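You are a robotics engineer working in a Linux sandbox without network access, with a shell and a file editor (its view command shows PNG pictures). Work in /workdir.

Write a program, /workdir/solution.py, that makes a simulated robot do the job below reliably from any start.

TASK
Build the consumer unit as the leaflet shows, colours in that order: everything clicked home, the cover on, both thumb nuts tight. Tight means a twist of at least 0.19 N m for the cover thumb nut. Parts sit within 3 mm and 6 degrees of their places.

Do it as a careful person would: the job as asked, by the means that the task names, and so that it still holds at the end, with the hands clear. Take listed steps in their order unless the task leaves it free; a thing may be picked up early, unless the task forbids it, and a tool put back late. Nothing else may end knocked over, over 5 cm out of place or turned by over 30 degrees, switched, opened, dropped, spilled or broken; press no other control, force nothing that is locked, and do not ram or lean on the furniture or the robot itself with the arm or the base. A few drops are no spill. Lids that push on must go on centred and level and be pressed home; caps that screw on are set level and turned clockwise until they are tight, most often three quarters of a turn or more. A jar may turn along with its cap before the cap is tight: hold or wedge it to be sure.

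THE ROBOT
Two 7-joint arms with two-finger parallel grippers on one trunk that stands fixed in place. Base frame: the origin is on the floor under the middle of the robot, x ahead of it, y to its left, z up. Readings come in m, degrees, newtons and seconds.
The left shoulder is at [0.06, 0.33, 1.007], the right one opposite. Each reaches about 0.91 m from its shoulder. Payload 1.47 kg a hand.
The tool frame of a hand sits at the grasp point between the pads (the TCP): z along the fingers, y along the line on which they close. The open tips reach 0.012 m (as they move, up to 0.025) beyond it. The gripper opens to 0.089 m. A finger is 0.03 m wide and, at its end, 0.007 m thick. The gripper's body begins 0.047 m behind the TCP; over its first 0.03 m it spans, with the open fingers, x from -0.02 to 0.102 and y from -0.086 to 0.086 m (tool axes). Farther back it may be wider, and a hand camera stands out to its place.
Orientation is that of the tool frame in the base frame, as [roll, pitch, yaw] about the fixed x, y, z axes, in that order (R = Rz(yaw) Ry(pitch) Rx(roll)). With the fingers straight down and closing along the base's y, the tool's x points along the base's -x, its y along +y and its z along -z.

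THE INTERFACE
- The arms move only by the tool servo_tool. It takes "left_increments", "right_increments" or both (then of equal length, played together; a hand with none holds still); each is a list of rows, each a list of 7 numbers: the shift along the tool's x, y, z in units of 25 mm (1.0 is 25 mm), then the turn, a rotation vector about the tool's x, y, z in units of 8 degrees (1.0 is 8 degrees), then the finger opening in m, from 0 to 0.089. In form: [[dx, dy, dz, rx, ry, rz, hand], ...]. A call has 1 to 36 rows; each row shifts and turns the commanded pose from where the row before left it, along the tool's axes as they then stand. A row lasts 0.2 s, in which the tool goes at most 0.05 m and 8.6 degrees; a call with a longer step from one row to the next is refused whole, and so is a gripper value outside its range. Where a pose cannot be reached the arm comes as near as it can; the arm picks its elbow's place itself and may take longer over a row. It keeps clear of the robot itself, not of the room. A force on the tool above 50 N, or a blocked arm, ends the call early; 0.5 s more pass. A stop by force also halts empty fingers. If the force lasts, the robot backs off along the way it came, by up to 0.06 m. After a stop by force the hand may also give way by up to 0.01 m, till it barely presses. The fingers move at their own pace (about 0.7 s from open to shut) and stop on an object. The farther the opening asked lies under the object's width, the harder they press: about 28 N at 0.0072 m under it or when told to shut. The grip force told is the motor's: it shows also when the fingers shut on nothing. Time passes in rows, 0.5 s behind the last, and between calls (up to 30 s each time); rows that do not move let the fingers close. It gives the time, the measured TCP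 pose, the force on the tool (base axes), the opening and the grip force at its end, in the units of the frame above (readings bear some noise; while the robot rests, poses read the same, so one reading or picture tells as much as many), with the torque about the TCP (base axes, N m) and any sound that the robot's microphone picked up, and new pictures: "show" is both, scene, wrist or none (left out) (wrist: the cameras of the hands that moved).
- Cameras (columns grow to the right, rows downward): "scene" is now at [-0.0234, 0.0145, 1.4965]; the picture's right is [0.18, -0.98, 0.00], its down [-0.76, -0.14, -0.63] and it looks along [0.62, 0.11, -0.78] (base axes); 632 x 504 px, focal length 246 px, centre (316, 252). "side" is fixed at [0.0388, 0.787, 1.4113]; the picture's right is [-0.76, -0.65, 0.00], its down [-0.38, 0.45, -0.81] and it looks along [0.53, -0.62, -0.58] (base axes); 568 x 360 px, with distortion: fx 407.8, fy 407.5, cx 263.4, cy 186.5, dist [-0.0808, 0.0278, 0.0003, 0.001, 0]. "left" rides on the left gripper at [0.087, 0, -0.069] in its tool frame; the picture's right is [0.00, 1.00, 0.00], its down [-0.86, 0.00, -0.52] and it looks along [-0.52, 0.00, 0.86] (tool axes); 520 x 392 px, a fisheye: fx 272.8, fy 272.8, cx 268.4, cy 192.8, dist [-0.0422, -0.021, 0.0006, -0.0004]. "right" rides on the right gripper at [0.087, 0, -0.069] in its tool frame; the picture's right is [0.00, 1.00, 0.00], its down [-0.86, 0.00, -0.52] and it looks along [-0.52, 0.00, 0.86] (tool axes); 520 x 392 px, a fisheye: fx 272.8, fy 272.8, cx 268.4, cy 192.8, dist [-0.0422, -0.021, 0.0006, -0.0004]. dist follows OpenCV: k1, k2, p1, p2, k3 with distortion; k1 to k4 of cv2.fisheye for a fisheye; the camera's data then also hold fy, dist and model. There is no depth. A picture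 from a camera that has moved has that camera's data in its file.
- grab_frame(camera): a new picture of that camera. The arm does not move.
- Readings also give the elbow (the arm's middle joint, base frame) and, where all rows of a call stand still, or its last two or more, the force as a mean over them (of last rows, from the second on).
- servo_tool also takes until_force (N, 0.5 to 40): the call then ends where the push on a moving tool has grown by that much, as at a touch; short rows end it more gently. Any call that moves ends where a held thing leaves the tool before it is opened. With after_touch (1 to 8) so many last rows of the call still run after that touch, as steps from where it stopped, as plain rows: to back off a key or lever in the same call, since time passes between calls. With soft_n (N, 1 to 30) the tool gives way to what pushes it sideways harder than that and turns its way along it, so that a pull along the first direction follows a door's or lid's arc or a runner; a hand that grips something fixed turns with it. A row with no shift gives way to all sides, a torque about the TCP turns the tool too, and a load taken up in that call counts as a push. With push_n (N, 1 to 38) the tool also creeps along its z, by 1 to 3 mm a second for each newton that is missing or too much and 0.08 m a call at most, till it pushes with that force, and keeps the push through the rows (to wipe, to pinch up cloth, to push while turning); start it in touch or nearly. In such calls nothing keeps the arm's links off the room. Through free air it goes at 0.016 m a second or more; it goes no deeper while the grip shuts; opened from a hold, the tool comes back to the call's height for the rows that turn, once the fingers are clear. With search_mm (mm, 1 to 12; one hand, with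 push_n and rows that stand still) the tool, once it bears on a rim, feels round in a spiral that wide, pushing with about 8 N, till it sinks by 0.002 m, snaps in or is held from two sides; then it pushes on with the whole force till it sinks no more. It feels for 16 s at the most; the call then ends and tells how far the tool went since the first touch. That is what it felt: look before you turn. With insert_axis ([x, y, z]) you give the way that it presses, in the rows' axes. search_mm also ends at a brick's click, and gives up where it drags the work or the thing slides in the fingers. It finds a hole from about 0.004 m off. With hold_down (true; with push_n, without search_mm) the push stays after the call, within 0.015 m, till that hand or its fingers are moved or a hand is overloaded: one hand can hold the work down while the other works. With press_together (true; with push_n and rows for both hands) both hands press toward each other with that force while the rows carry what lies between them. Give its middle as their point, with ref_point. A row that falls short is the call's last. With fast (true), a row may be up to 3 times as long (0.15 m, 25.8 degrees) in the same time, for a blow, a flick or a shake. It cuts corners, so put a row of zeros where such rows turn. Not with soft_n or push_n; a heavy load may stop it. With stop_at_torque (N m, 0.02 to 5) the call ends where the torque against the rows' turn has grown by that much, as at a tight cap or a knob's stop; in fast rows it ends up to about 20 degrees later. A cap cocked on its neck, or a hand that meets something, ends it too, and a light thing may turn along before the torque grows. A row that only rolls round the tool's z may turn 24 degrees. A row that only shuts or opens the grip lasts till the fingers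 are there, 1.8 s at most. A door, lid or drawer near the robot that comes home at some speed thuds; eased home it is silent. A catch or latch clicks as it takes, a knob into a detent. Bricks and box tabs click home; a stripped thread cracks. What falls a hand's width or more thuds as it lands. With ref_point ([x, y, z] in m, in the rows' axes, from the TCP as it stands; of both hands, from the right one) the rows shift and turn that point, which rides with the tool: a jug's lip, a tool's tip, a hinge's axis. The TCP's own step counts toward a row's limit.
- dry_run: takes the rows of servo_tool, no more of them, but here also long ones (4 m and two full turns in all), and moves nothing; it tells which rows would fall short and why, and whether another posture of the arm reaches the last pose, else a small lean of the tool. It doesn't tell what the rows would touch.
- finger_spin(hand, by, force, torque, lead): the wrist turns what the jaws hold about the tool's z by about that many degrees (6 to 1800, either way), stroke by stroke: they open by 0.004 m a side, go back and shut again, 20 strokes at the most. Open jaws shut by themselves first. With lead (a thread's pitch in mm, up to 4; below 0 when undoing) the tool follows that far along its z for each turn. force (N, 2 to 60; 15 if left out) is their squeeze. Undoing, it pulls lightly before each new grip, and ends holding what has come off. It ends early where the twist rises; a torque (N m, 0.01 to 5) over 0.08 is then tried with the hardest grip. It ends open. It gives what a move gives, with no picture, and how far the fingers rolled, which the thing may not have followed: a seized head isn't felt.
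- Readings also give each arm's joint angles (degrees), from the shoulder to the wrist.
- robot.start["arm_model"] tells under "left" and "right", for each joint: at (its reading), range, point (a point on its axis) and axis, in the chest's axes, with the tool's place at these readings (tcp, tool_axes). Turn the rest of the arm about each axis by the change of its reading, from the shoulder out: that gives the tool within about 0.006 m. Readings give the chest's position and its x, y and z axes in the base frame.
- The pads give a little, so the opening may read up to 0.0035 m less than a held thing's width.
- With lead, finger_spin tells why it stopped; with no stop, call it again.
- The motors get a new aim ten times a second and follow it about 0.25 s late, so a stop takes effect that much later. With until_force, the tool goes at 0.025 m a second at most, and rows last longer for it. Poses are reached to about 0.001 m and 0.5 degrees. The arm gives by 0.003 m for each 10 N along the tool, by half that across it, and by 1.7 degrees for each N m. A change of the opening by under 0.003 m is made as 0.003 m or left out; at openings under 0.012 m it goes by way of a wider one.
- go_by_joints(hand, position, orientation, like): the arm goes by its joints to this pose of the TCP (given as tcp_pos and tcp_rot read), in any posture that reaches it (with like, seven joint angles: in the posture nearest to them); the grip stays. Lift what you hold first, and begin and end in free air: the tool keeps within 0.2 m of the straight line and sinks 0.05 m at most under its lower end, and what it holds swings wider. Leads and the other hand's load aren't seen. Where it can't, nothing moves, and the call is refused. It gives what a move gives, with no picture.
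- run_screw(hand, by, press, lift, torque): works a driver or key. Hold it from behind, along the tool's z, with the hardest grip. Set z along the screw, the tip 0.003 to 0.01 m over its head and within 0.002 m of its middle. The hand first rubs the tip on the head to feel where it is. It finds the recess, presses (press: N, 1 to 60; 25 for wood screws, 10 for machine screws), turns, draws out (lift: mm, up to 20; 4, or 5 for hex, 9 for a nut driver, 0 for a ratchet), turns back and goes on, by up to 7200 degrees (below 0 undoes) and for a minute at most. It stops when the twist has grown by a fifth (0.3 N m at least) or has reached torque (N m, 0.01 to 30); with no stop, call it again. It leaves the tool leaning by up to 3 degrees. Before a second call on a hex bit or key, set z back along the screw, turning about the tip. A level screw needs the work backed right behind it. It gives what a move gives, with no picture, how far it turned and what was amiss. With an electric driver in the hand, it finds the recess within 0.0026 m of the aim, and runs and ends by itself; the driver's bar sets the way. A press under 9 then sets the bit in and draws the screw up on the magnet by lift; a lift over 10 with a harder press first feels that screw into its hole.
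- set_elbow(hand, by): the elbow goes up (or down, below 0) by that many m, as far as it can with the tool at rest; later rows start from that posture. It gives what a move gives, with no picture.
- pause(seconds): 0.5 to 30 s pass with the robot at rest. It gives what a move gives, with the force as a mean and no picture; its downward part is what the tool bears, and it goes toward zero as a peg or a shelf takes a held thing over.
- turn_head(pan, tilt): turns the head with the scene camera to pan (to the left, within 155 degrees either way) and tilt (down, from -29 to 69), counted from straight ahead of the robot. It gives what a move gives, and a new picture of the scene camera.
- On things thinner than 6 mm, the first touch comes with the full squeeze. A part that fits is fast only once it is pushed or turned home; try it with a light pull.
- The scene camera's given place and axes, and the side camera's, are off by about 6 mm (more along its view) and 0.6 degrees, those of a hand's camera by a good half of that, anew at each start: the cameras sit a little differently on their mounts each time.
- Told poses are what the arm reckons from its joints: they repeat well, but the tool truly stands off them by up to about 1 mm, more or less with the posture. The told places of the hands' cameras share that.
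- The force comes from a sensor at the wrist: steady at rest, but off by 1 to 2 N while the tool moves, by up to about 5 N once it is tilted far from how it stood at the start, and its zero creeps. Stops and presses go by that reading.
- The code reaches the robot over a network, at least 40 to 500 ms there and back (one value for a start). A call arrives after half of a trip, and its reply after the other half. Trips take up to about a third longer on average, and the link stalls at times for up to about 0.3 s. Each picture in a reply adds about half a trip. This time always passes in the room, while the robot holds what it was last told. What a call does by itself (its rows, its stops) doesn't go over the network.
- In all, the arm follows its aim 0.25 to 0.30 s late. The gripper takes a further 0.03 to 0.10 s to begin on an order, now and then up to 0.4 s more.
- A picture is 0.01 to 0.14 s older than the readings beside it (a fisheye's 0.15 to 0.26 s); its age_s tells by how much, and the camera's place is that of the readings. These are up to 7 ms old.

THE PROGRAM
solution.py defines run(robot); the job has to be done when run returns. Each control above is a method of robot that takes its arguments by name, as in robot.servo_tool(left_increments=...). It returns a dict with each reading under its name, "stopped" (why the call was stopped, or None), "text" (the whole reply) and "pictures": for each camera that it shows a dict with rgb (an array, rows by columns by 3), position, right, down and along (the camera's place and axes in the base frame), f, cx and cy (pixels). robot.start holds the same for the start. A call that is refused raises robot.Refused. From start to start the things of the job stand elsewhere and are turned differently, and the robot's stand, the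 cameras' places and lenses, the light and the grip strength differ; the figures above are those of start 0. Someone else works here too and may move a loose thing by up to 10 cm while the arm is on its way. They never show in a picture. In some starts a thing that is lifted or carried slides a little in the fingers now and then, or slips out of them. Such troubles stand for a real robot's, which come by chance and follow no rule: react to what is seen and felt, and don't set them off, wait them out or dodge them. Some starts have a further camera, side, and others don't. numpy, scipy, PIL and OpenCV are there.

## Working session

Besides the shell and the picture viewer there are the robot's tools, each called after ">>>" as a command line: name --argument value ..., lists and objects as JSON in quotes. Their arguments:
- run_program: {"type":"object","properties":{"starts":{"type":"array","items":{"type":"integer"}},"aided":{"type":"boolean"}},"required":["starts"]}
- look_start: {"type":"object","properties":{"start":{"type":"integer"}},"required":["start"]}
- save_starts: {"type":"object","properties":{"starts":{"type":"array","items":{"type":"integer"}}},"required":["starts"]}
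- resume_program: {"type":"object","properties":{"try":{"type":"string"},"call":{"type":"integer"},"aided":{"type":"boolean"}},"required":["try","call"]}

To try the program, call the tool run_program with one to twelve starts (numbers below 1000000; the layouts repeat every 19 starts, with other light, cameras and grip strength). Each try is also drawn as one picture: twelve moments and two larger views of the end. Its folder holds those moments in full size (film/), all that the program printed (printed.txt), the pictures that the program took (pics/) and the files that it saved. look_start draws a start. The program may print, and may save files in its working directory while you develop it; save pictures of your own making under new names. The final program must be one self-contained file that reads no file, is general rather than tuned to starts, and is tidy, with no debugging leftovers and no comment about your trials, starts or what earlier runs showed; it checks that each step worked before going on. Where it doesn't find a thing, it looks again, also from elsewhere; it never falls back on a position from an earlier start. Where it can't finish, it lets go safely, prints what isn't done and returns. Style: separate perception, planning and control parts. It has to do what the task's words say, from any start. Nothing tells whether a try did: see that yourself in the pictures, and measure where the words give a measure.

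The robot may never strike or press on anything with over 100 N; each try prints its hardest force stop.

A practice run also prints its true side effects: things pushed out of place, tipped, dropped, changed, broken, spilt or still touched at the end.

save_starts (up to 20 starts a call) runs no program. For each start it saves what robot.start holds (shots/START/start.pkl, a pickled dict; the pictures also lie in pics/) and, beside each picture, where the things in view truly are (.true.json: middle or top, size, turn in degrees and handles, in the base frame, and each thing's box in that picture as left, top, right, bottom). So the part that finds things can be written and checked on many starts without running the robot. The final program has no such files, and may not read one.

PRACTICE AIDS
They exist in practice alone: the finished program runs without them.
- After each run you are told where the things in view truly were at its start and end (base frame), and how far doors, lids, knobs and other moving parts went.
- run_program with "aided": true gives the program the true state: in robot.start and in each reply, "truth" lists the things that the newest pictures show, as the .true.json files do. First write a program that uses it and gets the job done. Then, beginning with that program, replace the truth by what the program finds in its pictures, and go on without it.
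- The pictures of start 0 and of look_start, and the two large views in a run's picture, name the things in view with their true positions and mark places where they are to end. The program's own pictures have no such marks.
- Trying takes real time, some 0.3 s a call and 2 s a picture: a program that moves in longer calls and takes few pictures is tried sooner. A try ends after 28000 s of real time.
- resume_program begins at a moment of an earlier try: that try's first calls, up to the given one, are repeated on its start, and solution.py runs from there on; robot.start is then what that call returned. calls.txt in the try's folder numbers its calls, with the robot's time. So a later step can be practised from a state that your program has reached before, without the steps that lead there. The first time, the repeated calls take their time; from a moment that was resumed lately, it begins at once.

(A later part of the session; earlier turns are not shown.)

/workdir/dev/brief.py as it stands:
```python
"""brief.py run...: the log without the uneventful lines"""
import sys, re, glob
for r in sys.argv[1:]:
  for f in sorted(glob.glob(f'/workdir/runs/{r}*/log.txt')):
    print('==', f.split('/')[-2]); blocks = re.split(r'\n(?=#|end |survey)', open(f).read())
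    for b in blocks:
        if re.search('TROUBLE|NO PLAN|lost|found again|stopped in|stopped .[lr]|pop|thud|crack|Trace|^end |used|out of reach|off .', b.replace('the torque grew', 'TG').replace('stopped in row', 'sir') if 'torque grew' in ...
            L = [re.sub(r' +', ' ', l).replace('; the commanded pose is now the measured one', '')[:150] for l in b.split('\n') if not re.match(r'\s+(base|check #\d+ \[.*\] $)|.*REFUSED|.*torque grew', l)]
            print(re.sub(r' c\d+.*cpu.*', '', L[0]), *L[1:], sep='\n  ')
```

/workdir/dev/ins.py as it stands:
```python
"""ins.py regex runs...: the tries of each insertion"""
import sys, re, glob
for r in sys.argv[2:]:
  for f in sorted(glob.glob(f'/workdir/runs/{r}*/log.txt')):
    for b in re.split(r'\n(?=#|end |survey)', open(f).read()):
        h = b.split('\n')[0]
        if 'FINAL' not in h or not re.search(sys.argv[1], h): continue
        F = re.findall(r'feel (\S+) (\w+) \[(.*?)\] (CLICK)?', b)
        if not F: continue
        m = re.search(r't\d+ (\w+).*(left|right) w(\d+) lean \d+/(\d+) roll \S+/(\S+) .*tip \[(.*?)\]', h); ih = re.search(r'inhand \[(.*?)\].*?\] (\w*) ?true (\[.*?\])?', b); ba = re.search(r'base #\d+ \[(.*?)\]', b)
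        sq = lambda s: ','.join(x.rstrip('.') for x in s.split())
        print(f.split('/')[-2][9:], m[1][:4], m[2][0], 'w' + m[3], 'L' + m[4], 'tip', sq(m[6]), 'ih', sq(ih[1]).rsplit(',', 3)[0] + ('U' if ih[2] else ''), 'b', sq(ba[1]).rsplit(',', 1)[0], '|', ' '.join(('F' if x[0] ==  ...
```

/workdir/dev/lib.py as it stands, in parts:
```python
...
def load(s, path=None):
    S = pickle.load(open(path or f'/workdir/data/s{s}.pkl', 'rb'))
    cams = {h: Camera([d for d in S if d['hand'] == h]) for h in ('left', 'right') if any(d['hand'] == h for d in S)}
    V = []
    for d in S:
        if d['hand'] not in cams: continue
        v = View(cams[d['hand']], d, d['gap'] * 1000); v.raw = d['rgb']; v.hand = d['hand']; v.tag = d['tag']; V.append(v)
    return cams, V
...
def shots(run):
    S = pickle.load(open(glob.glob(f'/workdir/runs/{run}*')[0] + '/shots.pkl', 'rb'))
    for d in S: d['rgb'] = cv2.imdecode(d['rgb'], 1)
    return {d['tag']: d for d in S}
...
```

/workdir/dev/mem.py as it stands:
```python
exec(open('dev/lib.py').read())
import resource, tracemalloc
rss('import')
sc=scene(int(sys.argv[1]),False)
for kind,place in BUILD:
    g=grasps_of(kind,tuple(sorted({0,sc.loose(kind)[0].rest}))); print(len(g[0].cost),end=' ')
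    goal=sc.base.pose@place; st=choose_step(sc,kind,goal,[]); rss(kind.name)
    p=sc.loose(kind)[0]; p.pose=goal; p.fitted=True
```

```bash
cd /workdir && python dev/ins.py 'breaker|surge' 025 024 | cut -c1-210
```

```text
38 surg l w45 L0 tip 12.4,0,50 ih -0.6,-0.5,0.1 b 0.1,0.5 | 0.6,-0.4,4.5 F1.1,-0.2,-0.5* 
38 purp l w45 L0 tip 12.4,0,50 ih -1,0.2,-0.5 b -0.1,0 | 0.9,-0.4,2 F0.6,-0.2,-0.7* 
38 purp l w45 L0 tip 12.4,0,50 ih -0.4,-0.4,-0.5 b 0.3,0.3 | 0.8,-0.4,7.1 -0,2.6,8.9 -0.4,-0.8,5.3 F0.2,-0.6,-0.7* 
38 blue l w45 L0 tip 12.4,0,50 ih -0.1,0.4,-0.2 b -0.4,-0.4 | 0.9,-0.2,4.2 F1.2,-0.2,-0.4* 
38 yell l w45 L0 tip 12.4,0,50 ih 0.3,0.4,-0.2 b 0.2,-0.1 | 0.9,-0.3,0.1* F1.4,-0.2,-0.7* 
38 gree l w45 L0 tip 12.4,0,50 ih -0.7,0.2,-1.5U b 0.1,0.1 | 0.6,-0.3,3 F1.2,-0.4,-2.3* 
38 gree l w45 L0 tip 12.4,0,50 ih -0.7,0.4,-0.7 b 0,0 | 0.9,-0.6,3.2 F1.1,-0.3,-0.8* 
39 surg l w45 L0 tip 12.4,0,50 ih -0.9,-1,0.9 b -0.3,-0.3 | 0.6,0.2,4.6 F1.5,0.3,-0.6* 
39 purp r w45 L10 tip 12,0,49.8 ih 0.6,-0.2,-0.6 b 0.8,0.3 | -0.6,-0.3,4.9 F-0.7,0.1,-1.1* 
39 purp r w45 L10 tip 12,0,49.8 ih 0.1,-0.1,-0.6 b -0.1,0.1 | -0.5,-0.3,6.4 0,3,8.3 -0.7,1.9,8.2 -1.4,-0.7,7 -0.4,-0.9,6.5 POP
39 blue r w45 L30 tip 9.2,0,51.1 ih -1.9,-0.8,1.7 b -0.3,-0.1 | 0.5,0.1,5.4 F-1.3,0.7,-0.8* 
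39 yell r w45 L0 tip 12.4,0,50 ih -0.8,-0.6,0.8 b 0.3,-0.1 | -0.2,0.3,4 F-0.1,-0.2,-0.9* 
39 gree r w45 L0 tip 12.4,0,50 ih 0.4,-0.3,-0.2 b -0.1,0 | -0.6,-0,6.7 0.7,2.3,8.1 -1.5,-0.2,6.8 -1.5,-0.3,6.7 -0.1,-1,4 
39 gree r w45 L0 tip 12.4,0,50 ih 0.6,-0.1,-0.3 b 0.2,-0 | -0.7,-0.1,3.5 F-0.6,-0.1,-1* 
40 surg r w45 L30 tip 9.2,0,51.1 ih -1.6,-0,-0.3 b 0.6,0.2 | -0.1,-0.8,4.4 F-0.1,-0.2,-1.4* 
40 purp r w45 L10 tip 12,0,49.8 ih -0.7,-0.1,-0.7 b 0.7,0.3 | -0.2,-0.4,5 F-0.3,-0.2,-1.4* 
40 purp r w45 L10 tip 9.4,0,50.2 ih -0.4,0.1,-1.2 b 0.1,0 | 0.3,-0.4,3.7 F-0.6,-0.3,-1.1* 
40 blue r w45 L10 tip 12,0,49.8 ih -0.9,-0.2,-1.4U b -0.5,0.1 | -0.6,-0.5,3 F-1.3,-0.4,-2.3* 
40 yell r w45 L0 tip 12.4,0,50 ih -0.2,-0.1,-0.8 b 0.3,-0 | -0.2,-0.4,4.4 F-0.4,-0.6,-0.8* 
40 gree r w45 L0 tip 12.4,0,50 ih -0.5,-0.1,-0.6 b -0.1,0.1 | -0.4,-0.7,6.6 -0.2,1.9,8.5 -1.2,-0.4,8.1 -1.4,-1,7.7 -0.6,-0.2,5.3 
40 gree r w45 L0 tip 12.4,0,50 ih 0,0,-0.7 b -0,0 | -0.4,-0.7,6.6 0.6,3.1,8.6 -1.9,-0.6,5.5 F-1.1,-0.1,-0.3* 
41 surg l w45 L0 tip 12.4,0,50 ih 0.4,-0.7,-0.9 b -0.5,0.2 | 0.3,-0.3,4.8 F0.8,-0.3,-0.8* 
41 purp l w45 L0 tip 12.4,0,50 ih -0.6,0,-0.3 b -0.1,-0.4 | 0.5,-0.1,4.1 F1,0.1,-1* 
41 purp r w45 L20 tip 9.4,0,51.3 ih 0,-0.3,-0.3 b 0.2,-0.1 | 0.3,0.3,4.1 F-1.1,0.9,-1.5* 
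41 blue l w45 L0 tip 12.4,0,50 ih -0.4,-0.1,0.9 b -0.5,0.4 | 0.5,-0.2,4.5 F1.4,0.2,-1.1* 
41 yell r w45 L10 tip 12,0,49.8 ih -1,-0.1,-0.3 b 0.6,-0.6 | 0.5,0.6,6.2 -0.5,0.7,6.1 -0.8,0.8,6.5 -0.9,-0.3,6.7 -0,-1,4.6 
41 gree r w45 L10 tip 12,0,49.8 ih -1.2,-0.8,0.6 b 0,0.3 | -0.4,-0.2,6.6 -0.4,0.8,6.7 -1.6,0.5,6.8 -1.4,0.1,6.7 -0.7,-0.4,3 
41 gree r w45 L10 tip 12,0,49.8 ih -1.3,-0.6,0.2 b -0.6,-0.2 | 0.5,0.6,5.5 F-0.5,0.8,-0.7* 
42 surg r w45 L0 tip 12.4,0,50 ih -0.5,0.3,0.2 b -0.1,1 | -0.6,-0.6,4.1 F-0.5,-0.4,-0.8* 
42 purp r w45 L0 tip 12.4,0,50 ih 0.1,-0.1,-1.2 b 0.7,0.1 | -0.3,0.1,5.1 F-0.3,0.7,-0.6* 
42 purp r w45 L0 tip 12.4,0,50 ih 0.1,-0.1,-0.8 b 0.2,-0.2 | -0.5,0,5.2 F-0.5,-0.1,-0.7* 
42 blue r w45 L0 tip 12.4,0,50 ih -0.2,0.3,-0.5 b 0.1,-0.1 | -0.6,0.1,3.1 F-0.9,-0,-0.9* 
42 yell r w45 L0 tip 12.4,0,50 ih -0.8,-0.5,-1U b -1,-0.3 | -0,0.2,7 -0.5,1,6.8 -0.8,1,7.1 -1.3,-0,7.2 -0.5,-0.3,4.8 
42 gree r w45 L0 tip 12.4,0,50 ih -0.4,-0.3,-0.4 b 0.2,0.1 | 0.4,0.4,5.2 F0.2,0.3,-0.5* 
42 gree r w45 L0 tip 12.4,0,50 ih 0.4,-0.2,-0.9 b 0.4,0.3 | -0.5,0.1,6.6 -0.3,0.9,5.1 F-0.4,1.1,-0.1* 
44 surg l w45 L30 tip 8.2,0,49.4 ih -1,0,-0.8U b -0.1,-0.4 | 0.6,0.4,4.3 F0.8,0.2,-1* 
44 purp l w45 L0 tip 12.4,0,50 ih -0.3,0.2,0.1 b -1,0.7 | 0.8,-0.5,4.8 F0.7,-0.2,-0.7* 
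44 purp l w45 L10 tip 11.9,0,52.2 ih -0.2,0.3,-2.9U b 0.7,-0.6 | 0.4,0.2,4.6 F2,0.3,-3.1* 
44 blue l w45 L0 tip 12.4,0,50 ih -0.7,0.3,-0.3 b 0.4,-0.3 | 0.6,0.4,0* F0.8,0.3,-0.6* 
44 yell r w45 L20 tip 10,0,53 ih -0,-0.3,-1.2 b -1,-0.7 | -0.1,0.6,4.5 F-0.3,0.9,-1.2* 
44 gree l w45 L0 tip 12.4,0,50 ih -0.2,0.4,-0.3 b 1.1,0.8 | 0.2,0.1,3.4 F0.9,0.3,-0.6* 
44 gree l w45 L10 tip 14.5,0,52.7 ih -0.9,0.3,0.5 b -0,0.4 | 1.1,-0.2,7.7 0.2,2.3,11.4 -0.3,0.5,8.7 -1,-0,8.1 0.4,-0.5,11 
44 gree l w45 L10 tip 14.5,0,52.7 ih 0.1,-0.1,-0.6 b -0.6,0.1 | 0.4,-0.6,5 F1.3,0.1,-0.6* 
47 surg r w45 L30 tip 9.2,0,51.1 ih -1.7,-0.3,-1.2U b -0.6,2.8 | 0.1,-0.5,8.5 -0,2.4,12.9* 556.4,-151.1,-52.6 556.5,-150.1,-58.3 POP
47 surg l w45 L0 tip 12.4,0,50 ih 0.4,-1.2,0.4U b 0.5,-2.7 | 0.6,-0.2,3.4 F1.1,0.5,-1.1* 
19 surg l w45 L0 tip 13,0,50 ih -1,-1,0.2 b -0.1,0 | 0.2,-0.5,5 103.9,-181.8,-9.3 104.1,-181.5,-14.2 POP
19 surg l w45 L0 tip 8.7,0,61.3 ih -0.1,-0.4,0 b 0,-0 | -0,-0.6,4.3 F0.7,1,-8.3* 
19 purp l w45 L0 tip 13,0,50 ih 0,0.3,-0.9 b 0.3,-0.1 | 1,-0.3,5.1 F1.2,-0.5,-0.1* 
19 purp l w45 L0 tip 13,0,50 ih 0.3,-0.5,-1 b 0.1,0.6 | 0.3,-0.5,7.8 0.8,2.8,8.8 -1.5,2.7,9.1 -1.5,-0.9,5.9 F-1.2,-0.6,0.1* 
19 blue l w45 L0 tip 13,0,50 ih -0.1,0.3,-0.6 b -0.3,-0.5 | 1,-0.5,5.3 F1.4,-0.1,0.1* 
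19 yell l w45 L0 tip 13,0,50 ih -0.3,0.3,-0.6 b 0.1,0.1 | 0.9,-0.3,4.2 F1.4,-0.3,-0.1* 
19 gree l w45 L0 tip 13,0,50 ih 0.2,0.4,-1.1 b 0.1,0 | 0.9,-0.3,4.5 F1.1,-0.3,0* 
19 gree l w45 L0 tip 13,0,50 ih -0.4,0.5,-1.2 b 0.2,0.1 | 0.5,-0.4,7.3 -0.3,2.6,9.1 -0.9,-0.2,5 F0.6,-0.1,0* 
22 surg l w45 L0 tip 13,0,50 ih -0.3,-0.4,-0.2 b -0.5,-0.3 | 0.8,0.5,3.7 F1,0.8,-1.4* 
24 surg l w45 L0 tip 13,0,50 ih -0.5,0.2,-0.5 b 0,0.2 | 0.6,0,4.8 F1.3,0.2,-0.8* 
24 purp l w45 L0 tip 13,0,50 ih -1.1,0.2,-0.1 b 0.6,-0.2 | 0.3,-0.2,2.6 F0.4,-0.4,-0.9* 
24 purp r w45 L0 tip 13,0,50 ih -0.7,-0.1,-1.2 b -0.4,-0.3 | 0.2,-0.2,4.4 F-0.1,-0.1,-0.2* 
24 blue r w45 L0 tip 13,0,50 ih -2.3,-0.9,1.2U b -0.1,0.1 | -1.4,0.1,5.6 F-1.9,0.7,0.7* 
24 yell r w45 L0 tip 13,0,50 ih -1.1,-0.4,-0.6 b 0,0.2 | -0.8,-0.1,5.2 F-0.6,-0.2,0* 
24 gree r w45 L0 tip 13,0,50 ih -0.8,-0.1,-1.1 b -0.5,0 | -0.5,-0.4,7.4 -0,2.7,8.9 -1,1.3,8.2 -1.5,-0.5,7.5 -0.7,-0.5,7.4 
24 gree r w45 L0 tip 13,0,50 ih 0.4,-0.1,-0.9 b -0.2,-0.2 | -0.5,-0.2,5.2 F-0.5,0,-0.1* 
28 surg r w45 L30 tip 8.5,0,51.5 ih -1,-0.2,-0.5 b 1.5,0.9 | -0.4,-0.3,5.7 F-3,1.1,-0.9* POP
28 purp r w45 L10 tip 9.5,0,50.2 ih -0.6,-0.1,-0.6 b 1.1,0.7 | -0.4,0.3,5.4 F-0,1.1,-1.5* 
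28 purp r w45 L10 tip 9.1,0,60.3 ih -0.4,-0.6,-0.2 b 0.1,0.3 | -0.5,-0.6,4.5 F-1,1.3,-2* 
28 blue l w45 L0 tip 8.7,0,55.7 ih -0.1,-0.1,-0.8 b -1.6,-1.2 | 1,0.2,4.6 F1.3,0.7,-1.3* 
28 yell r w45 L0 tip 13,0,50 ih -0.2,-0.7,-0 b 1.3,1.3 | -0.3,-0.5,4.7 F-0.3,-0.4,-1.5* 
28 gree r w45 L0 tip 13,0,50 ih -0.4,-0.6,-0.8 b 0.2,-0.1 | -0.1,0,5.2 F-0.4,0.4,-1.2* 
28 gree r w45 L0 tip 13,0,50 ih -1.3,-0.1,0.5 b -0.1,0 | -0.2,-0.3,2.9 F-0.8,-0.3,-1.2* 
```

```bash
cd /workdir && python dev/brief.py 025_start47 025_start44 | cut -c1-170 | head -150
```

```text
== 025_start47
#43 t97 cable grommet r0 [515. 184.] left w27 lean 0/0 roll 18/25 FINAL tip [4.1 0. 9.2]
   TROUBLE in pick_up the fingers did not close on the part
   fallen #60 0.40 [560.4 252.5 752.1] [0.0, 0.0, 1.0]
   fallen #69 0.76 [561. 252.3 751. ] [0.0, 0.0, 1.0]
   found again #69 cable grommet [514.5 183.4] -> [561. 252.3 751. ] 0 flat [-0. -0.3 0. ] 0
#135 t351 neutral bar r0 [540. 255.] left w80 lean 10/10 roll -9/20 FINAL tip [-0. -0.2 9.4]
   inhand [ 0.9 -0.6 -0.6 -0. 0.6 -0.2] [ 0.9 294. ] true [-0.2 -1.1 -0.9] 0
   feel 8 True [ 0.1 -0.5 6.2] gap 80.0
   feel 8 True [0. 2.8 6.9] gap 80.0
   feel 8 True [-1.1 1.1 6.9] gap 80.0
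   feel 8 True [-1.4 -0.4 6.7] gap 80.0
   feel 8 True [ 0.5 -1.2 1.9] gap 80.0
   feel 39.0 True [ 0.2 -0.1 -1.5] CLICK gap 80.0
#168 t419 earth bar r1 [490. 70.] left w24 lean 0/0 roll -54/102 -> [552. 87.] tip [-0. -4. 12.2]
   #178 go_by_joints ['stopped (left hand): the held thing left the tool']
   TROUBLE in swing stopped (left hand): the held thing left the tool
   fallen #190 0.56 [533.9 87.3 745.5] [-0.0, -1.0, 0.0]
   fallen #199 0.59 [534.4 86.7 745.7] [0.0, -1.0, 0.0]
   found again #199 earth bar [544. 78.1] -> [534.4 86.7 747. ] 1 flat [-0.4 -0.7 -0. ] 90
#215 t535 earth bar r0 [540. 90.] left w80 lean 20/20 roll 71/35 FINAL tip [ 0. 1.1 10.9]
   inhand [ 1.5 -0.7 -0.4 -0.5 -0.8 -0.1] [ 0.9 344. ] used true [-0.1 -1.2 0.6] 0
   feel 8 True [ 0.1 -0.5 3.1] gap 80.0
   feel 39.0 False [ 0.8 0.1 -2.5] CLICK gap 80.0
#248 t615 main switch r0 [540. 90.] left w45 lean 0/0 roll 27/108 FINAL tip [ 0. 0. 50.]
   inhand [ 0.5 -0.9 0.2 -0.3 0. -0. ] [ 1. 162.] used true [ 0.4 -1. 0.9] 0
   feel 14 True [0.2 0.5 0.7] gap 45.2
   feel 39.0 True [ 0.1 0.4 -1.3] CLICK gap 44.8
#283 t703 surge module r2 [ 599. -433.] right w45 lean 60/30 roll 7/-102 FINAL tip [ 9.2 0. 51.1]
   inhand [-1.7 -0.3 -1.2 -0.2 2.1 0.8] [ 0.9 229. ] used true [-1.6 0.2 -0.8] 2
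   #300 servo_tool ['heard: pop']
   feel 14 True [ 0.1 -0.5 8.5] gap 44.8
   feel 14 True [-0. 2.4 12.9] CLICK gap 44.8
   #308 servo_tool ['heard: pop']
   TROUBLE in click_home the hand does not get to its aim
   feel 5 False [ 556.4 -151.1 -52.6] gap 44.8
   feel 3 True [ 556.5 -150.1 -58.3] gap 44.8
   fallen #325 0.64 [ 576.3 -447.2 746.6] [-1.0, 0.0, -0.0]
   fallen #333 0.77 [ 574.9 -446.5 747.6] [-1.0, 0.0, -0.0]
   found again #333 surge module [ 599.3 -433.1] -> [ 574.9 -446.5 748.8] 2 flat [-1.9 0.5 0.2] 90
#348 t865 surge module r0 [540. 90.] left w45 lean 0/0 roll 27/111 FINAL tip [12.4 0. 50. ]
   inhand [ 0.4 -1.2 0.4 -0.7 0.5 -0.1] [ 1. 198.] used true [-0.2 -0.9 1.2] 0
   feel 14 True [ 0.6 -0.2 3.4] gap 45.2
   feel 39.0 False [ 1.1 0.5 -1.1] CLICK gap 45.2
#394 t981 earth leakage module r0 [540. 90.] left w45 lean 0/0 roll 27/112 FINAL tip [ 3.7 0. 50. ]
   #403 servo_tool ['stopped in row 3 (left hand): the held thing left the tool']
   TROUBLE in install stopped in row 3 (left hand): the held thing left the tool
   fallen #414 0.36 [537.5 85.7 777.6] [-0.0, -0.0, 1.0]
   fallen #422 0.34 [538. 85.7 777.6] [-0.0, -0.0, 1.0]
   found again #422 earth leakage module [539. 90.9] -> [538. 85.7 778.5] 0 flat [-1. -0.7 -0.5] 0
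#422 t1043 earth leakage module r0 [538. 86.] left w45 lean 0/0 roll 37/112 FINAL tip [ 3.7 0. 55.7]
   #431 go_by_joints ['stopped (left hand): the held thing left the tool']
   TROUBLE in swing stopped (left hand): the held thing left the tool
   #432 servo_tool ['heard: thud']
   fallen #441 0.01 [420.1 -4.3 782.9] [0.46, -0.89, 0.06]
   fallen #449 0.00 [637.8 116. 846.9] [1.0, 0.0, -0.0]
   fallen #464 0.00 [ 404.4 -110.3 780. ] [-0.73, -0.67, -0.14]
   fallen #472 0.00 [658.4 183.4 853.7] [1.0, 0.0, -0.0]
   fallen #493 0.00 [415.7 223.4 771.3] [-0.0, -1.0, 0.0]
   fallen #501 0.00 [653.8 189.4 831. ] [1.0, -0.0, 0.0]
   fallen #522 0.00 [ 366.4 -318.9 752.6] [-1.0, 0.0, 0.0]
   fallen #530 0.00 [672.3 191.5 842.8] [1.0, -0.0, 0.0]
   found again #530 earth leakage module [608.7 77.5] -> None
   fallen #537 0.00 [749.4 88.9 794.1] [0.49, -0.69, -0.53]
   fallen #545 0.00 [699.3 107. 845.5] [1.0, 0.0, 0.0]
   fallen #560 0.00 [ 403.1 -109.1 778.4] [-0.76, -0.64, -0.06]
   fallen #568 0.00 [733.8 106.1 840. ] [1.0, -0.0, 0.0]
   fallen #589 0.00 [416.9 84.2 768.5] [-0.67, -0.06, -0.74]
   fallen #597 0.00 [600.2 43.5 780.8] [1.0, 0.0, -0.0]
   fallen #618 0.00 [ 385.2 -329.1 761.2] [-1.0, 0.0, 0.0]
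   fallen #626 0.00 [728.4 151.7 843.2] [1.0, -0.0, -0.0]
   found again #626 earth leakage module False -> None
#626 NO PLAN earth leakage module
end #627 t1717 cpu 412 loose ['earth leakage module', 'purple breaker', 'purple breaker', 'blue breaker', 'yellow breaker', 'green breaker', 'green br
  
== 025_start44
#43 t83 cable grommet r0 [559. -19.] left w27 lean 0/0 roll 50/16 FINAL tip [4.1 0. 9.2]
   feel 5 stopped 11.7 above
   TROUBLE in pick_up the fingers met something on their way down
   fallen #60 0.24 [561.2 -48.5 753.6] [-1.0, 0.0, 0.0]
   fallen #69 0.52 [561.7 -49.4 750.2] [0.0, 0.0, 1.0]
   found again #69 cable grommet [558.9 -19.2] -> [561.7 -49.4 751. ] 0 flat [ 0.3 -0.6 0. ] 0
#87 t207 cable grommet r0 [ 748. -100.] right w27 lean 10/10 roll -4/-43 FINAL tip [-8.5 0. 12.5]
   inhand [-0.4 0. -0.9 -0. -1. -0. ] [ 1. 43.] used true [ 1.8 -0.4 -0.5] 0
   feel 14 True [-0.3 -0. 0.6] gap 26.8
   feel 39.0 True [-0.2 0.7 -0.8] CLICK gap 26.8
#169 t371 earth bar r0 [540. 90.] left w80 lean 10/10 roll 55/21 FINAL tip [-0. 14.3 6.9]
   inhand [-0.5 -0.2 -0.3 0. 0.2 -0.2] [ 0.9 344. ] used true [ 0.2 0.2 -1.6] 0
   feel 8 True [0.3 0.3 2.1] gap 79.9
   feel 39.0 True [ 0.9 1.7 -0.6] gap 79.9
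   feel 10 True [0.3 0.1 0.2] gap 0.0
   feel 39.0 True [ 0.2 -0.1 -0.6] CLICK gap 0.0
#250 t539 surge module r2 [574. 90.] left w45 lean 60/30 roll 14/-60 FINAL tip [ 8.2 0. 49.4]
   inhand [-1. 0. -0.8 0. 0.7 0.2] [ 0.9 250. ] used true [ 0.2 0.3 -0.2] 0
   feel 14 True [0.6 0.4 4.3] gap 44.8
   feel 39.0 True [ 0.8 0.2 -1. ] CLICK gap 44.8
#339 t738 purple breaker r0 [ 628. -123.] left w45 lean 10/10 roll -42/-80 FINAL tip [11.9 0. 52.2]
   inhand [-0.2 0.3 -2.9 0.2 0.5 0.2] [ 0.9 168. ] used true [-0. 0.5 -3.2] 0
   feel 14 True [0.4 0.2 4.6] gap 44.8
   feel 39.0 False [ 2. 0.3 -3.1] CLICK gap 44.8
#425 t936 green breaker r0 [655. -78.] left w45 lean 10/10 roll -61/-73 FINAL tip [14.5 0. 52.7]
   inhand [-0.9 0.3 0.5 0.3 0.5 0.2] [ 1. 135.] true [-0.4 0.5 -0.2] 0
   feel 14 True [ 1.1 -0.2 7.7] gap 44.8
   feel 14 True [ 0.2 2.3 11.4] gap 44.8
   feel 14 True [-0.3 0.5 8.7] gap 44.8
   feel 14 True [-1. -0. 8.1] gap 44.8
   feel 14 True [ 0.4 -0.5 11. ] gap 44.8
   feel 14 True [ 1.8 -0.2 11.9] gap 44.8
   feel 14 True [ 1.3 0.2 10.5] gap 44.8
   feel 14 True [-0.2 3.6 11.7] gap 44.8
   feel 14 True [-3.7 3. 11.5] gap 44.8
   feel 14 True [-3.5 -0.2 7.9] gap 44.8
   feel 14 True [-2.6 -0.8 10.2] gap 44.8
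   feel 14 True [ 0.9 -2. 11.8] gap 44.8
   feel 14 True [ 2.7 -1.3 11.9] gap 44.8
   feel 14 True [ 4.1 1. 11.6] gap 44.8
   feel 14 True [ 2.8 3.3 11.8] gap 44.8
   TROUBLE in click_home the part does not go into its seat
   feel 5 False [140. -28.7 -8.9] gap 44.8
   feel 3 True [140.6 -28. -11.1] gap 44.8
   fallen #513 0.31 [655.3 -80.6 779.2] [0.0, -0.0, 1.0]
   fallen #521 0.32 [655.1 -80.9 778.2] [0.0, -0.0, 1.0]
   found again #521 green breaker [654.9 -77.5] -> [655.1 -80.9 778.5] 0 flat [-0.1 -0.1 -0.5] 0
#816 t1788 blanking plate r0 [ 641. -259.] right w27 lean 10/10 roll 74/67 FINAL tip [-9.1 0. 14.4]
   picked gap 28.1
   inhand [-0.7 0. 0.6 0. -1.8 -0.1] [ 0.9 74. ] used true [ 0.8 0.2 -0.4] 0
   feel 14 True [-0.6 0.6 3.1] gap 28.1
   feel 39.0 False [-1.3 0.5 -2.8] CLICK gap 28.1
end #837 t1828 cpu 164 loose []
  
```

```bash
cd /workdir && export OMP_NUM_THREADS=1 OPENBLAS_NUM_THREADS=1; cat dev/see_all.py; head -c 1500 runs/025_start39/calls.txt; echo; grep -n -i "heard" runs/025_start39/calls.txt | head; ls data | head -50
```

```text
"""see_all.py layouts...: the survey's perception on saved views against the truth; saves data/sceneN.pkl"""
exec(open('dev/lib.py').read())
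for s in map(int, sys.argv[1:]):
    t0 = time.process_time(); cams, V = load(s); sc = Scene()
    ok = sc.find_base(V[:10]), sc.calibrate(V); sc.find_missing(V)
    T = [t for t in truth(s)]; out = []
    for p in sc.parts:
        if p.pose is None: out.append('MISSING ' + p.kind.name); continue
        key = p.kind.name.split()[0] if 'bar' not in p.kind.name else p.kind.name
        c = [(np.linalg.norm(t[1][:2] - p.centre[:2]), t) for t in T if p.kind.name.replace('thumb ', '') in t[0].replace('thumb ', '')]
        d, t = min(c, key=lambda c: c[0]) if c else (99, None)
        if d > 6 or p.kind is SURGE or (p.kind in (NEUTRAL_BAR, EARTH_BAR) and p.rest == 0): out.append('%s r%d d%.0f' % (p.kind.name, p.rest, d))
    print(s, ok, out, 'cpu %.0f' % (time.process_time() - t0), flush=True)
    pickle.dump(([(t.kind.name, t.pose) for t in (sc.base, sc.leaflet, *sc.parts)], {h: c.mount for h, c in cams.items()}, sc.table), open(f'data/scene{s}.pkl', 'wb'))
1 1.2 s pause
2 5.0 s go_by_joints
3 8.7 s go_by_joints
4 11.0 s go_by_joints
5 12.8 s servo_tool
6 14.2 s servo_tool
7 17.2 s go_by_joints
8 19.3 s servo_tool
9 21.6 s go_by_joints
10 22.9 s servo_tool
11 25.6 s go_by_joints
12 26.9 s servo_tool
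13 29.2 s go_by_joints
14 30.6 s servo_tool
15 33.5 s go_by_joints
16 35.8 s go_by_joints
17 37.6 s servo_tool
18 39.0 s servo_tool
19 41.9 s go_by_joints
20 44.1 s servo_tool
21 47.1 s go_by_joints
22 49.2 s servo_tool
23 51.8 s go_by_joints
24 53.1 s servo_tool
25 56.1 s go_by_joints
26 58.2 s servo_tool
27 62.4 s go_by_joints
28 63.7 s servo_tool
29 66.6 s go_by_joints
30 67.9 s servo_tool
31 71.1 s go_by_joints
32 72.5 s servo_tool
33 75.3 s go_by_joints
34 76.6 s servo_tool
35 80.4 s go_by_joints
36 83.9 s go_by_joints
37 85.3 s servo_tool
38 88.1 s go_by_joints
39 89.5 s servo_tool
40 92.7 s go_by_joints
41 94.0 s servo_tool
42 96.8 s go_by_joints
43 98.2 s servo_tool
44 132.1 s go_by_joints
45 135.4 s go_by_joints
46 136.7 s servo_tool
47 138.3 s servo_tool
48 139.7 s servo_tool
49 141.4 s go_by_joints
50 143.8 s servo_tool
51 145.6 s servo_tool
52 147.8 s servo_tool
53 150.3 s go_by_joints
54 151.7 s servo_tool
55 153.1 s servo_tool
56 154.8 s servo_tool
57 157.2 s servo_tool
58 158.5 s servo_tool
59 163.8 s servo_tool
60 170.4 s servo_tool
61 172.2 s servo_tool
62 175.1 s servo_tool
63 176.4 s servo_tool
64 179.4 s go_by_joints
65 181.3 s servo_tool
66 182.5 s servo_tool
67 183.8 s servo_tool
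68 185.5 s go_by_joints
69 188.7
all.txt
old
old2
s0.pkl
s1.pkl
s10.pkl
s11.pkl
s12.pkl
s13.pkl
s14.pkl
s15.pkl
s16.pkl
s17.pkl
s18.pkl
s2.pkl
s3.pkl
s4.pkl
s5.pkl
s6.pkl
s7.pkl
s8.pkl
s9.pkl
scene0.pkl
scene1.pkl
scene10.pkl
scene11.pkl
scene12.pkl
scene13.pkl
scene14.pkl
scene15.pkl
scene16.pkl
scene17.pkl
scene18.pkl
scene2.pkl
scene3.pkl
scene4.pkl
scene5.pkl
scene6.pkl
scene7.pkl
scene8.pkl
scene9.pkl
```

```bash
cd /workdir && export OMP_NUM_THREADS=1 OPENBLAS_NUM_THREADS=1; timeout 500 python dev/mem.py 5
```

```text
import peak 80 now 80 cpu 0
472 cable grommet peak 193 now 92 cpu 3
472 cable grommet peak 193 now 92 cpu 5
2510 neutral bar peak 325 now 93 cpu 8
2510 earth bar peak 325 now 93 cpu 12
2842 main switch peak 325 now 94 cpu 15
3291 surge module peak 345 now 96 cpu 20
3855 earth leakage module peak 385 now 96 cpu 25
2693 purple breaker peak 385 now 97 cpu 26
2693 purple breaker peak 385 now 97 cpu 26
2693 blue breaker peak 385 now 98 cpu 27
2693 yellow breaker peak 385 now 98 cpu 28
2693 green breaker peak 385 now 98 cpu 30
2693 green breaker peak 385 now 98 cpu 30
601 cover peak 385 now 99 cpu 31
514 thumb nut peak 385 now 98 cpu 33
514 thumb nut peak 385 now 98 cpu 35
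566 blanking plate peak 385 now 98 cpu 35
566 blanking plate peak 385 now 98 cpu 35
```

```bash
cd /workdir && export OMP_NUM_THREADS=1 OPENBLAS_NUM_THREADS=1; cat > dev/truth_of.py <<'E'
"""truth_of.py run regex first last: the true state of some things at each picture"""
import sys, pickle, glob, re, numpy as np
S = pickle.load(open(glob.glob(f'/workdir/runs/{sys.argv[1]}*')[0] + '/shots.pkl', 'rb')); last = {}
for d in S:
    if int(sys.argv[3]) <= d['tag'] <= int(sys.argv[4]):
        for t in d['truth'] or []:
            if re.search(sys.argv[2], t['name']):
                s = str({k: v for k, v in t.items() if k not in ('name', 'box', 'boxes', 'size', 'top', 'camera')})
                if last.get(t['name']) != s: print(d['tag'], t['name'], s[:200])
                last[t['name']] = s
E
python dev/truth_of.py 025_start47 'main' 250 630; python dev/truth_of.py 025_start39 'purple|leak' 300 450; grep -h "heard" runs/02[45]*/log.txt | sed 's/.*servo_tool//; s/.*go_by_joints//' | sort | uniq -c
```

```text
253 main switch module {'centre': [0.538, 0.091, 0.778], 'yaw': -180.0, 'tilt': 0, 'foot_top_z': [0.74, 0.817]}
260 main switch module {'centre': [0.683, 0.133, 0.826], 'yaw': -90.0, 'tilt': 0, 'foot_top_z': [0.787, 0.864]}
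272 main switch module {'centre': [0.683, 0.134, 0.793], 'yaw': -90.0, 'tilt': 0, 'foot_top_z': [0.754, 0.831]}
321 main switch module {'centre': [0.683, 0.134, 0.794], 'yaw': -90.0, 'tilt': 0, 'foot_top_z': [0.755, 0.832]}
301 earth leakage module {'centre': [0.683, 0.08, 0.793], 'yaw': -90.0, 'tilt': 0, 'foot_top_z': [0.754, 0.831]}
301 purple breaker {'centre': [0.68, 0.051, 0.886], 'yaw': -90.0, 'tilt': 0, 'foot_top_z': [0.847, 0.925]}
301 purple breaker {'centre': [0.522, -0.194, 0.778], 'yaw': -74.0, 'tilt': 0, 'foot_top_z': [0.74, 0.817]}
312 purple breaker {'centre': [0.683, 0.053, 0.793], 'yaw': -90.0, 'tilt': 0, 'foot_top_z': [0.754, 0.831]}
312 purple breaker {'centre': [0.522, -0.194, 0.778], 'yaw': -74.0, 'tilt': 0, 'foot_top_z': [0.74, 0.817]}
318 purple breaker {'centre': [0.683, 0.053, 0.793], 'yaw': -90.0, 'tilt': 0, 'foot_top_z': [0.754, 0.831]}
318 purple breaker {'centre': [0.684, 0.035, 0.886], 'yaw': -90.0, 'tilt': 0, 'foot_top_z': [0.847, 0.925]}
348 purple breaker {'centre': [0.683, 0.053, 0.793], 'yaw': -90.0, 'tilt': 0, 'foot_top_z': [0.754, 0.831]}
348 purple breaker {'centre': [0.683, 0.034, 0.793], 'yaw': -90.0, 'tilt': 1, 'foot_top_z': [0.754, 0.831]}
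354 purple breaker {'centre': [0.683, 0.053, 0.793], 'yaw': -90.0, 'tilt': 0, 'foot_top_z': [0.754, 0.831]}
354 purple breaker {'centre': [0.683, 0.034, 0.793], 'yaw': -90.0, 'tilt': 1, 'foot_top_z': [0.754, 0.831]}
365 purple breaker {'centre': [0.683, 0.054, 0.793], 'yaw': -90.0, 'tilt': 0, 'foot_top_z': [0.754, 0.831]}
365 purple breaker {'centre': [0.683, 0.035, 0.793], 'yaw': -90.0, 'tilt': 1, 'foot_top_z': [0.754, 0.831]}
371 purple breaker {'centre': [0.683, 0.054, 0.793], 'yaw': -90.0, 'tilt': 0, 'foot_top_z': [0.754, 0.831]}
371 purple breaker {'centre': [0.683, 0.035, 0.793], 'yaw': -90.0, 'tilt': 1, 'foot_top_z': [0.754, 0.831]}
382 earth leakage module {'centre': [0.683, 0.08, 0.792], 'yaw': -90.0, 'tilt': 0, 'foot_top_z': [0.754, 0.831]}
382 purple breaker {'centre': [0.683, 0.053, 0.793], 'yaw': -90.0, 'tilt': 0, 'foot_top_z': [0.754, 0.831]}
382 purple breaker {'centre': [0.683, 0.035, 0.793], 'yaw': -90.0, 'tilt': 1, 'foot_top_z': [0.754, 0.831]}
388 purple breaker {'centre': [0.683, 0.053, 0.793], 'yaw': -90.0, 'tilt': 0, 'foot_top_z': [0.754, 0.831]}
388 purple breaker {'centre': [0.683, 0.035, 0.793], 'yaw': -90.0, 'tilt': 1, 'foot_top_z': [0.754, 0.831]}
415 purple breaker {'centre': [0.683, 0.053, 0.793], 'yaw': -90.0, 'tilt': 0, 'foot_top_z': [0.754, 0.831]}
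415 purple breaker {'centre': [0.683, 0.035, 0.793], 'yaw': -90.0, 'tilt': 1, 'foot_top_z': [0.754, 0.831]}
421 purple breaker {'centre': [0.683, 0.053, 0.793], 'yaw': -90.0, 'tilt': 0, 'foot_top_z': [0.754, 0.831]}
421 purple breaker {'centre': [0.683, 0.035, 0.793], 'yaw': -90.0, 'tilt': 1, 'foot_top_z': [0.754, 0.831]}
433 purple breaker {'centre': [0.683, 0.053, 0.793], 'yaw': -90.0, 'tilt': 0, 'foot_top_z': [0.754, 0.831]}
433 purple breaker {'centre': [0.683, 0.035, 0.793], 'yaw': -90.0, 'tilt': 1, 'foot_top_z': [0.754, 0.831]}
442 purple breaker {'centre': [0.683, 0.053, 0.793], 'yaw': -90.0, 'tilt': 0, 'foot_top_z': [0.754, 0.831]}
442 purple breaker {'centre': [0.683, 0.035, 0.793], 'yaw': -90.0, 'tilt': 1, 'foot_top_z': [0.754, 0.831]}
      4  ['heard: pop']
      1  ['heard: pop, snap']
      1  ['heard: thud']
```

```bash
cd /workdir && grep -n -B12 -A6 "pop" runs/024_start28/log.txt runs/024_start19/log.txt | cut -c1-200 | sed 's/runs.024_//; s/log.txt//' | head -90
```

```text
start28/-47-     feel 14.0 True [0.6 0.8 9.7]  gap 44.8
start28/-48-     feel 14.0 True [-1.8  1.9  1.8]  gap 44.8
start28/-49-     feel 39.0 True [-1.4  1.6  0.2] CLICK gap 44.8
start28/-50-#228 t512 surge module r1 [ 645. -467.] right w82 lean 0/0 roll -29/-87 -> [ 639. -482.] tip [ 7.3  0.  32.2] c17.2 cpu4.4
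start28/-51-   check #234 [  0.   -0.4  -0.    0.   -0.2 180. ] 
start28/-52-#234 t527 surge module r2 [ 645. -467.] right w82 lean 10/10 roll -25/127 -> [ 572. -529.] tip [-4.9  0.  28.4] c17.3 cpu3.6
start28/-53-   check #237 [ 0.   0.   0.5 -0.2 -0.  -0. ] 
start28/-54-#247 t551 surge module r2 [ 572. -529.] right w45 lean 60/30 roll -9/-102 FINAL tip [ 8.5  0.  51.5] c11.2 cpu3.4
start28/-55-   check #252 [ 0.   0.2 -1.1 -0.2  0.  -0. ] 
start28/-56-   inhand [-1.  -0.2 -0.5  0.1  0.8  0.3] [  0.9 214. ]  true [-0.9 -0.2 -0.5] 0
start28/-57-   base #261 [ 1.5  0.9 -0. ] [695.5  34.2]
start28/-58-     feel 14.0 True [-0.4 -0.3  5.7]  gap 44.8
start28/:59:      #266 servo_tool ['heard: pop, snap']
start28/-60-     feel 39.0 False [-3.   1.1 -0.9] CLICK gap 45.2
start28/-61-#268 t604 earth leakage module r2 [ 640. -363.] right w45 lean 0/0 roll -9/-76 -> [ 680. -412.] tip [-11.5   0.   69.3] c16.3 cpu4.9
start28/-62-   check #273 lost ['earth leakage module']
start28/-63-   found again #281 earth leakage module [ 677.4 -372.4] -> (array([ 677.4, -371.4,  757.6]), 2)
start28/-64-#281 t629 earth leakage module r2 [ 640. -363.] right w45 lean 0/0 roll -9/-76 -> [ 680. -412.] tip [-11.5   0.   69.3] c16.3 cpu4.0
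start28/-65-   check #285 lost ['earth leakage module']
--
start19/-79-#326 t635 surge module r2 [548.  99.] right w45 lean 45/45 roll 5/72 -> [515.  90.] tip [ 6.2  0.  52.5] c10.9 cpu2.9
start19/-80-   check #329 [ 0.  -0.1 -0.1  0.3  0.   0. ] 
start19/-81-      #334 go_by_joints REFUSED it found no way there; nothing moved
start19/-82-      #335 go_by_joints REFUSED it found no way there; nothing moved
start19/-83-      #336 go_by_joints REFUSED it found no way there; nothing moved
start19/-84-#343 t659 surge module r0 [515.  90.] left w45 lean 0/0 roll 29/102 FINAL tip [13.  0. 50.] c3.8 cpu0.4
start19/-85-   check #348 [-1.   0.6  0.   0.   0.  -0.3] 
start19/-86-   inhand [-1.  -1.   0.2 -0.5  0.5 -0.1] [  1. 207.]  true [-1.1  0.6 -0.3] 0
start19/-87-   base #354 [-0.1  0.  -0. ] [696.2 134.1]
start19/-88-     feel 14.0 True [ 0.2 -0.5  5. ]  gap 44.8
start19/-89-      #359 servo_tool ['stopped in row 17 (left hand): the force on the tool passed its limit at 50 N (the readings are from after the stop); the commanded pose is now the 
start19/-90-   TROUBLE in feel stopped in row 17 (left hand): the force on the tool passed its limit at 50 N (the readings are from after the stop); the commanded pose is now the measu
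start19/:91:      #360 servo_tool ['heard: pop']
start19/-92-     feel 5 False [ 103.9 -181.8   -9.3]  gap 44.8
start19/-93-     feel 3 True [ 104.1 -181.5  -14.2]  gap 44.8
start19/-94-   found again #375 surge module [515.  90.] -> (array([515.8,  89.5, 773.8]), 0)
start19/-95-#375 t713 surge module r0 [516.  89.] left w45 lean 0/0 roll 28/102 FINAL tip [ 8.7  0.  61.3] c4.8 cpu0.4
start19/-96-   check #379 [-0.2  0.3  0.   0.   0.   0.2] 
start19/-97-   inhand [-0.1 -0.4  0.  -0.1  0.1 -0.4] [  1. 221.]  true [-0.6  0.3  1. ] 0
```

```bash
cd /workdir && export OMP_NUM_THREADS=1 OPENBLAS_NUM_THREADS=1; cat dev/show2.py; grep -n "base #29\|inhand" runs/025_start47/log.txt | sed -n 6,9p; grep -h "base #" runs/025*/log.txt | sed 's/.*#[0-9]* \[//; s/\].*//' | awk '{d=sqrt($1*$1+$2*$2); h[int(d*2)/2]++} END {for (k in h) print k, h[k]}' | sort -n
```

```text
"""show2.py run:call ...  crops round the fingertips (env CROP=x0,y0,x1,y1)"""
exec(open('dev/lib.py').read())
ims = []; scale = float(os.environ.get('SC', 2)); cache = {}
x0, y0, x1, y1 = map(int, os.environ.get('CROP', '130,90,400,330').split(','))
for a in sys.argv[1:]:
    r, n = a.split(':'); S = cache.setdefault(r, None) or shots(r); cache[r] = S; d = S[int(n)]
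    if d['state'] and not os.environ.get('RAW'):
        sc, v = view_of(d)
        if d.get('held'): sc.parts[d['held'][0]].pose = v.tool @ invert(d['held'][1])
        im = overlay(v, sc.known(), scale, False)
    else: im = cv2.resize(d['rgb'][:, :, ::-1], None, fx=scale, fy=scale, interpolation=cv2.INTER_CUBIC)
    im = im[int(y0 * scale):int(y1 * scale), int(x0 * scale):int(x1 * scale)].copy()
    cv2.putText(im, a[4:], (5, 20), 0, 0.6, (0, 255, 255), 2); ims.append(im)
sheet(ims, int(os.environ.get('COLS', 3)), 'v/a.png')
68:   inhand [-1.7 -0.3 -1.2 -0.2  2.1  0.8] [  0.9 229. ] used true [-1.6  0.2 -0.8] 2
69:   base #296 [-0.6  2.8  0. ] [698.   36.2]
85:   inhand [ 0.4 -1.2  0.4 -0.7  0.5 -0.1] [  1. 198.] used true [-0.2 -0.9  1.2] 0
0 55
0.5 55
1 17
1.5 6
2.5 2
```

```bash
cd /workdir && export OMP_NUM_THREADS=1 OPENBLAS_NUM_THREADS=1; CROP=0,0,520,392 SC=2.2 COLS=1 python dev/show2.py 025_start47:296
```

```text
(no output)
```

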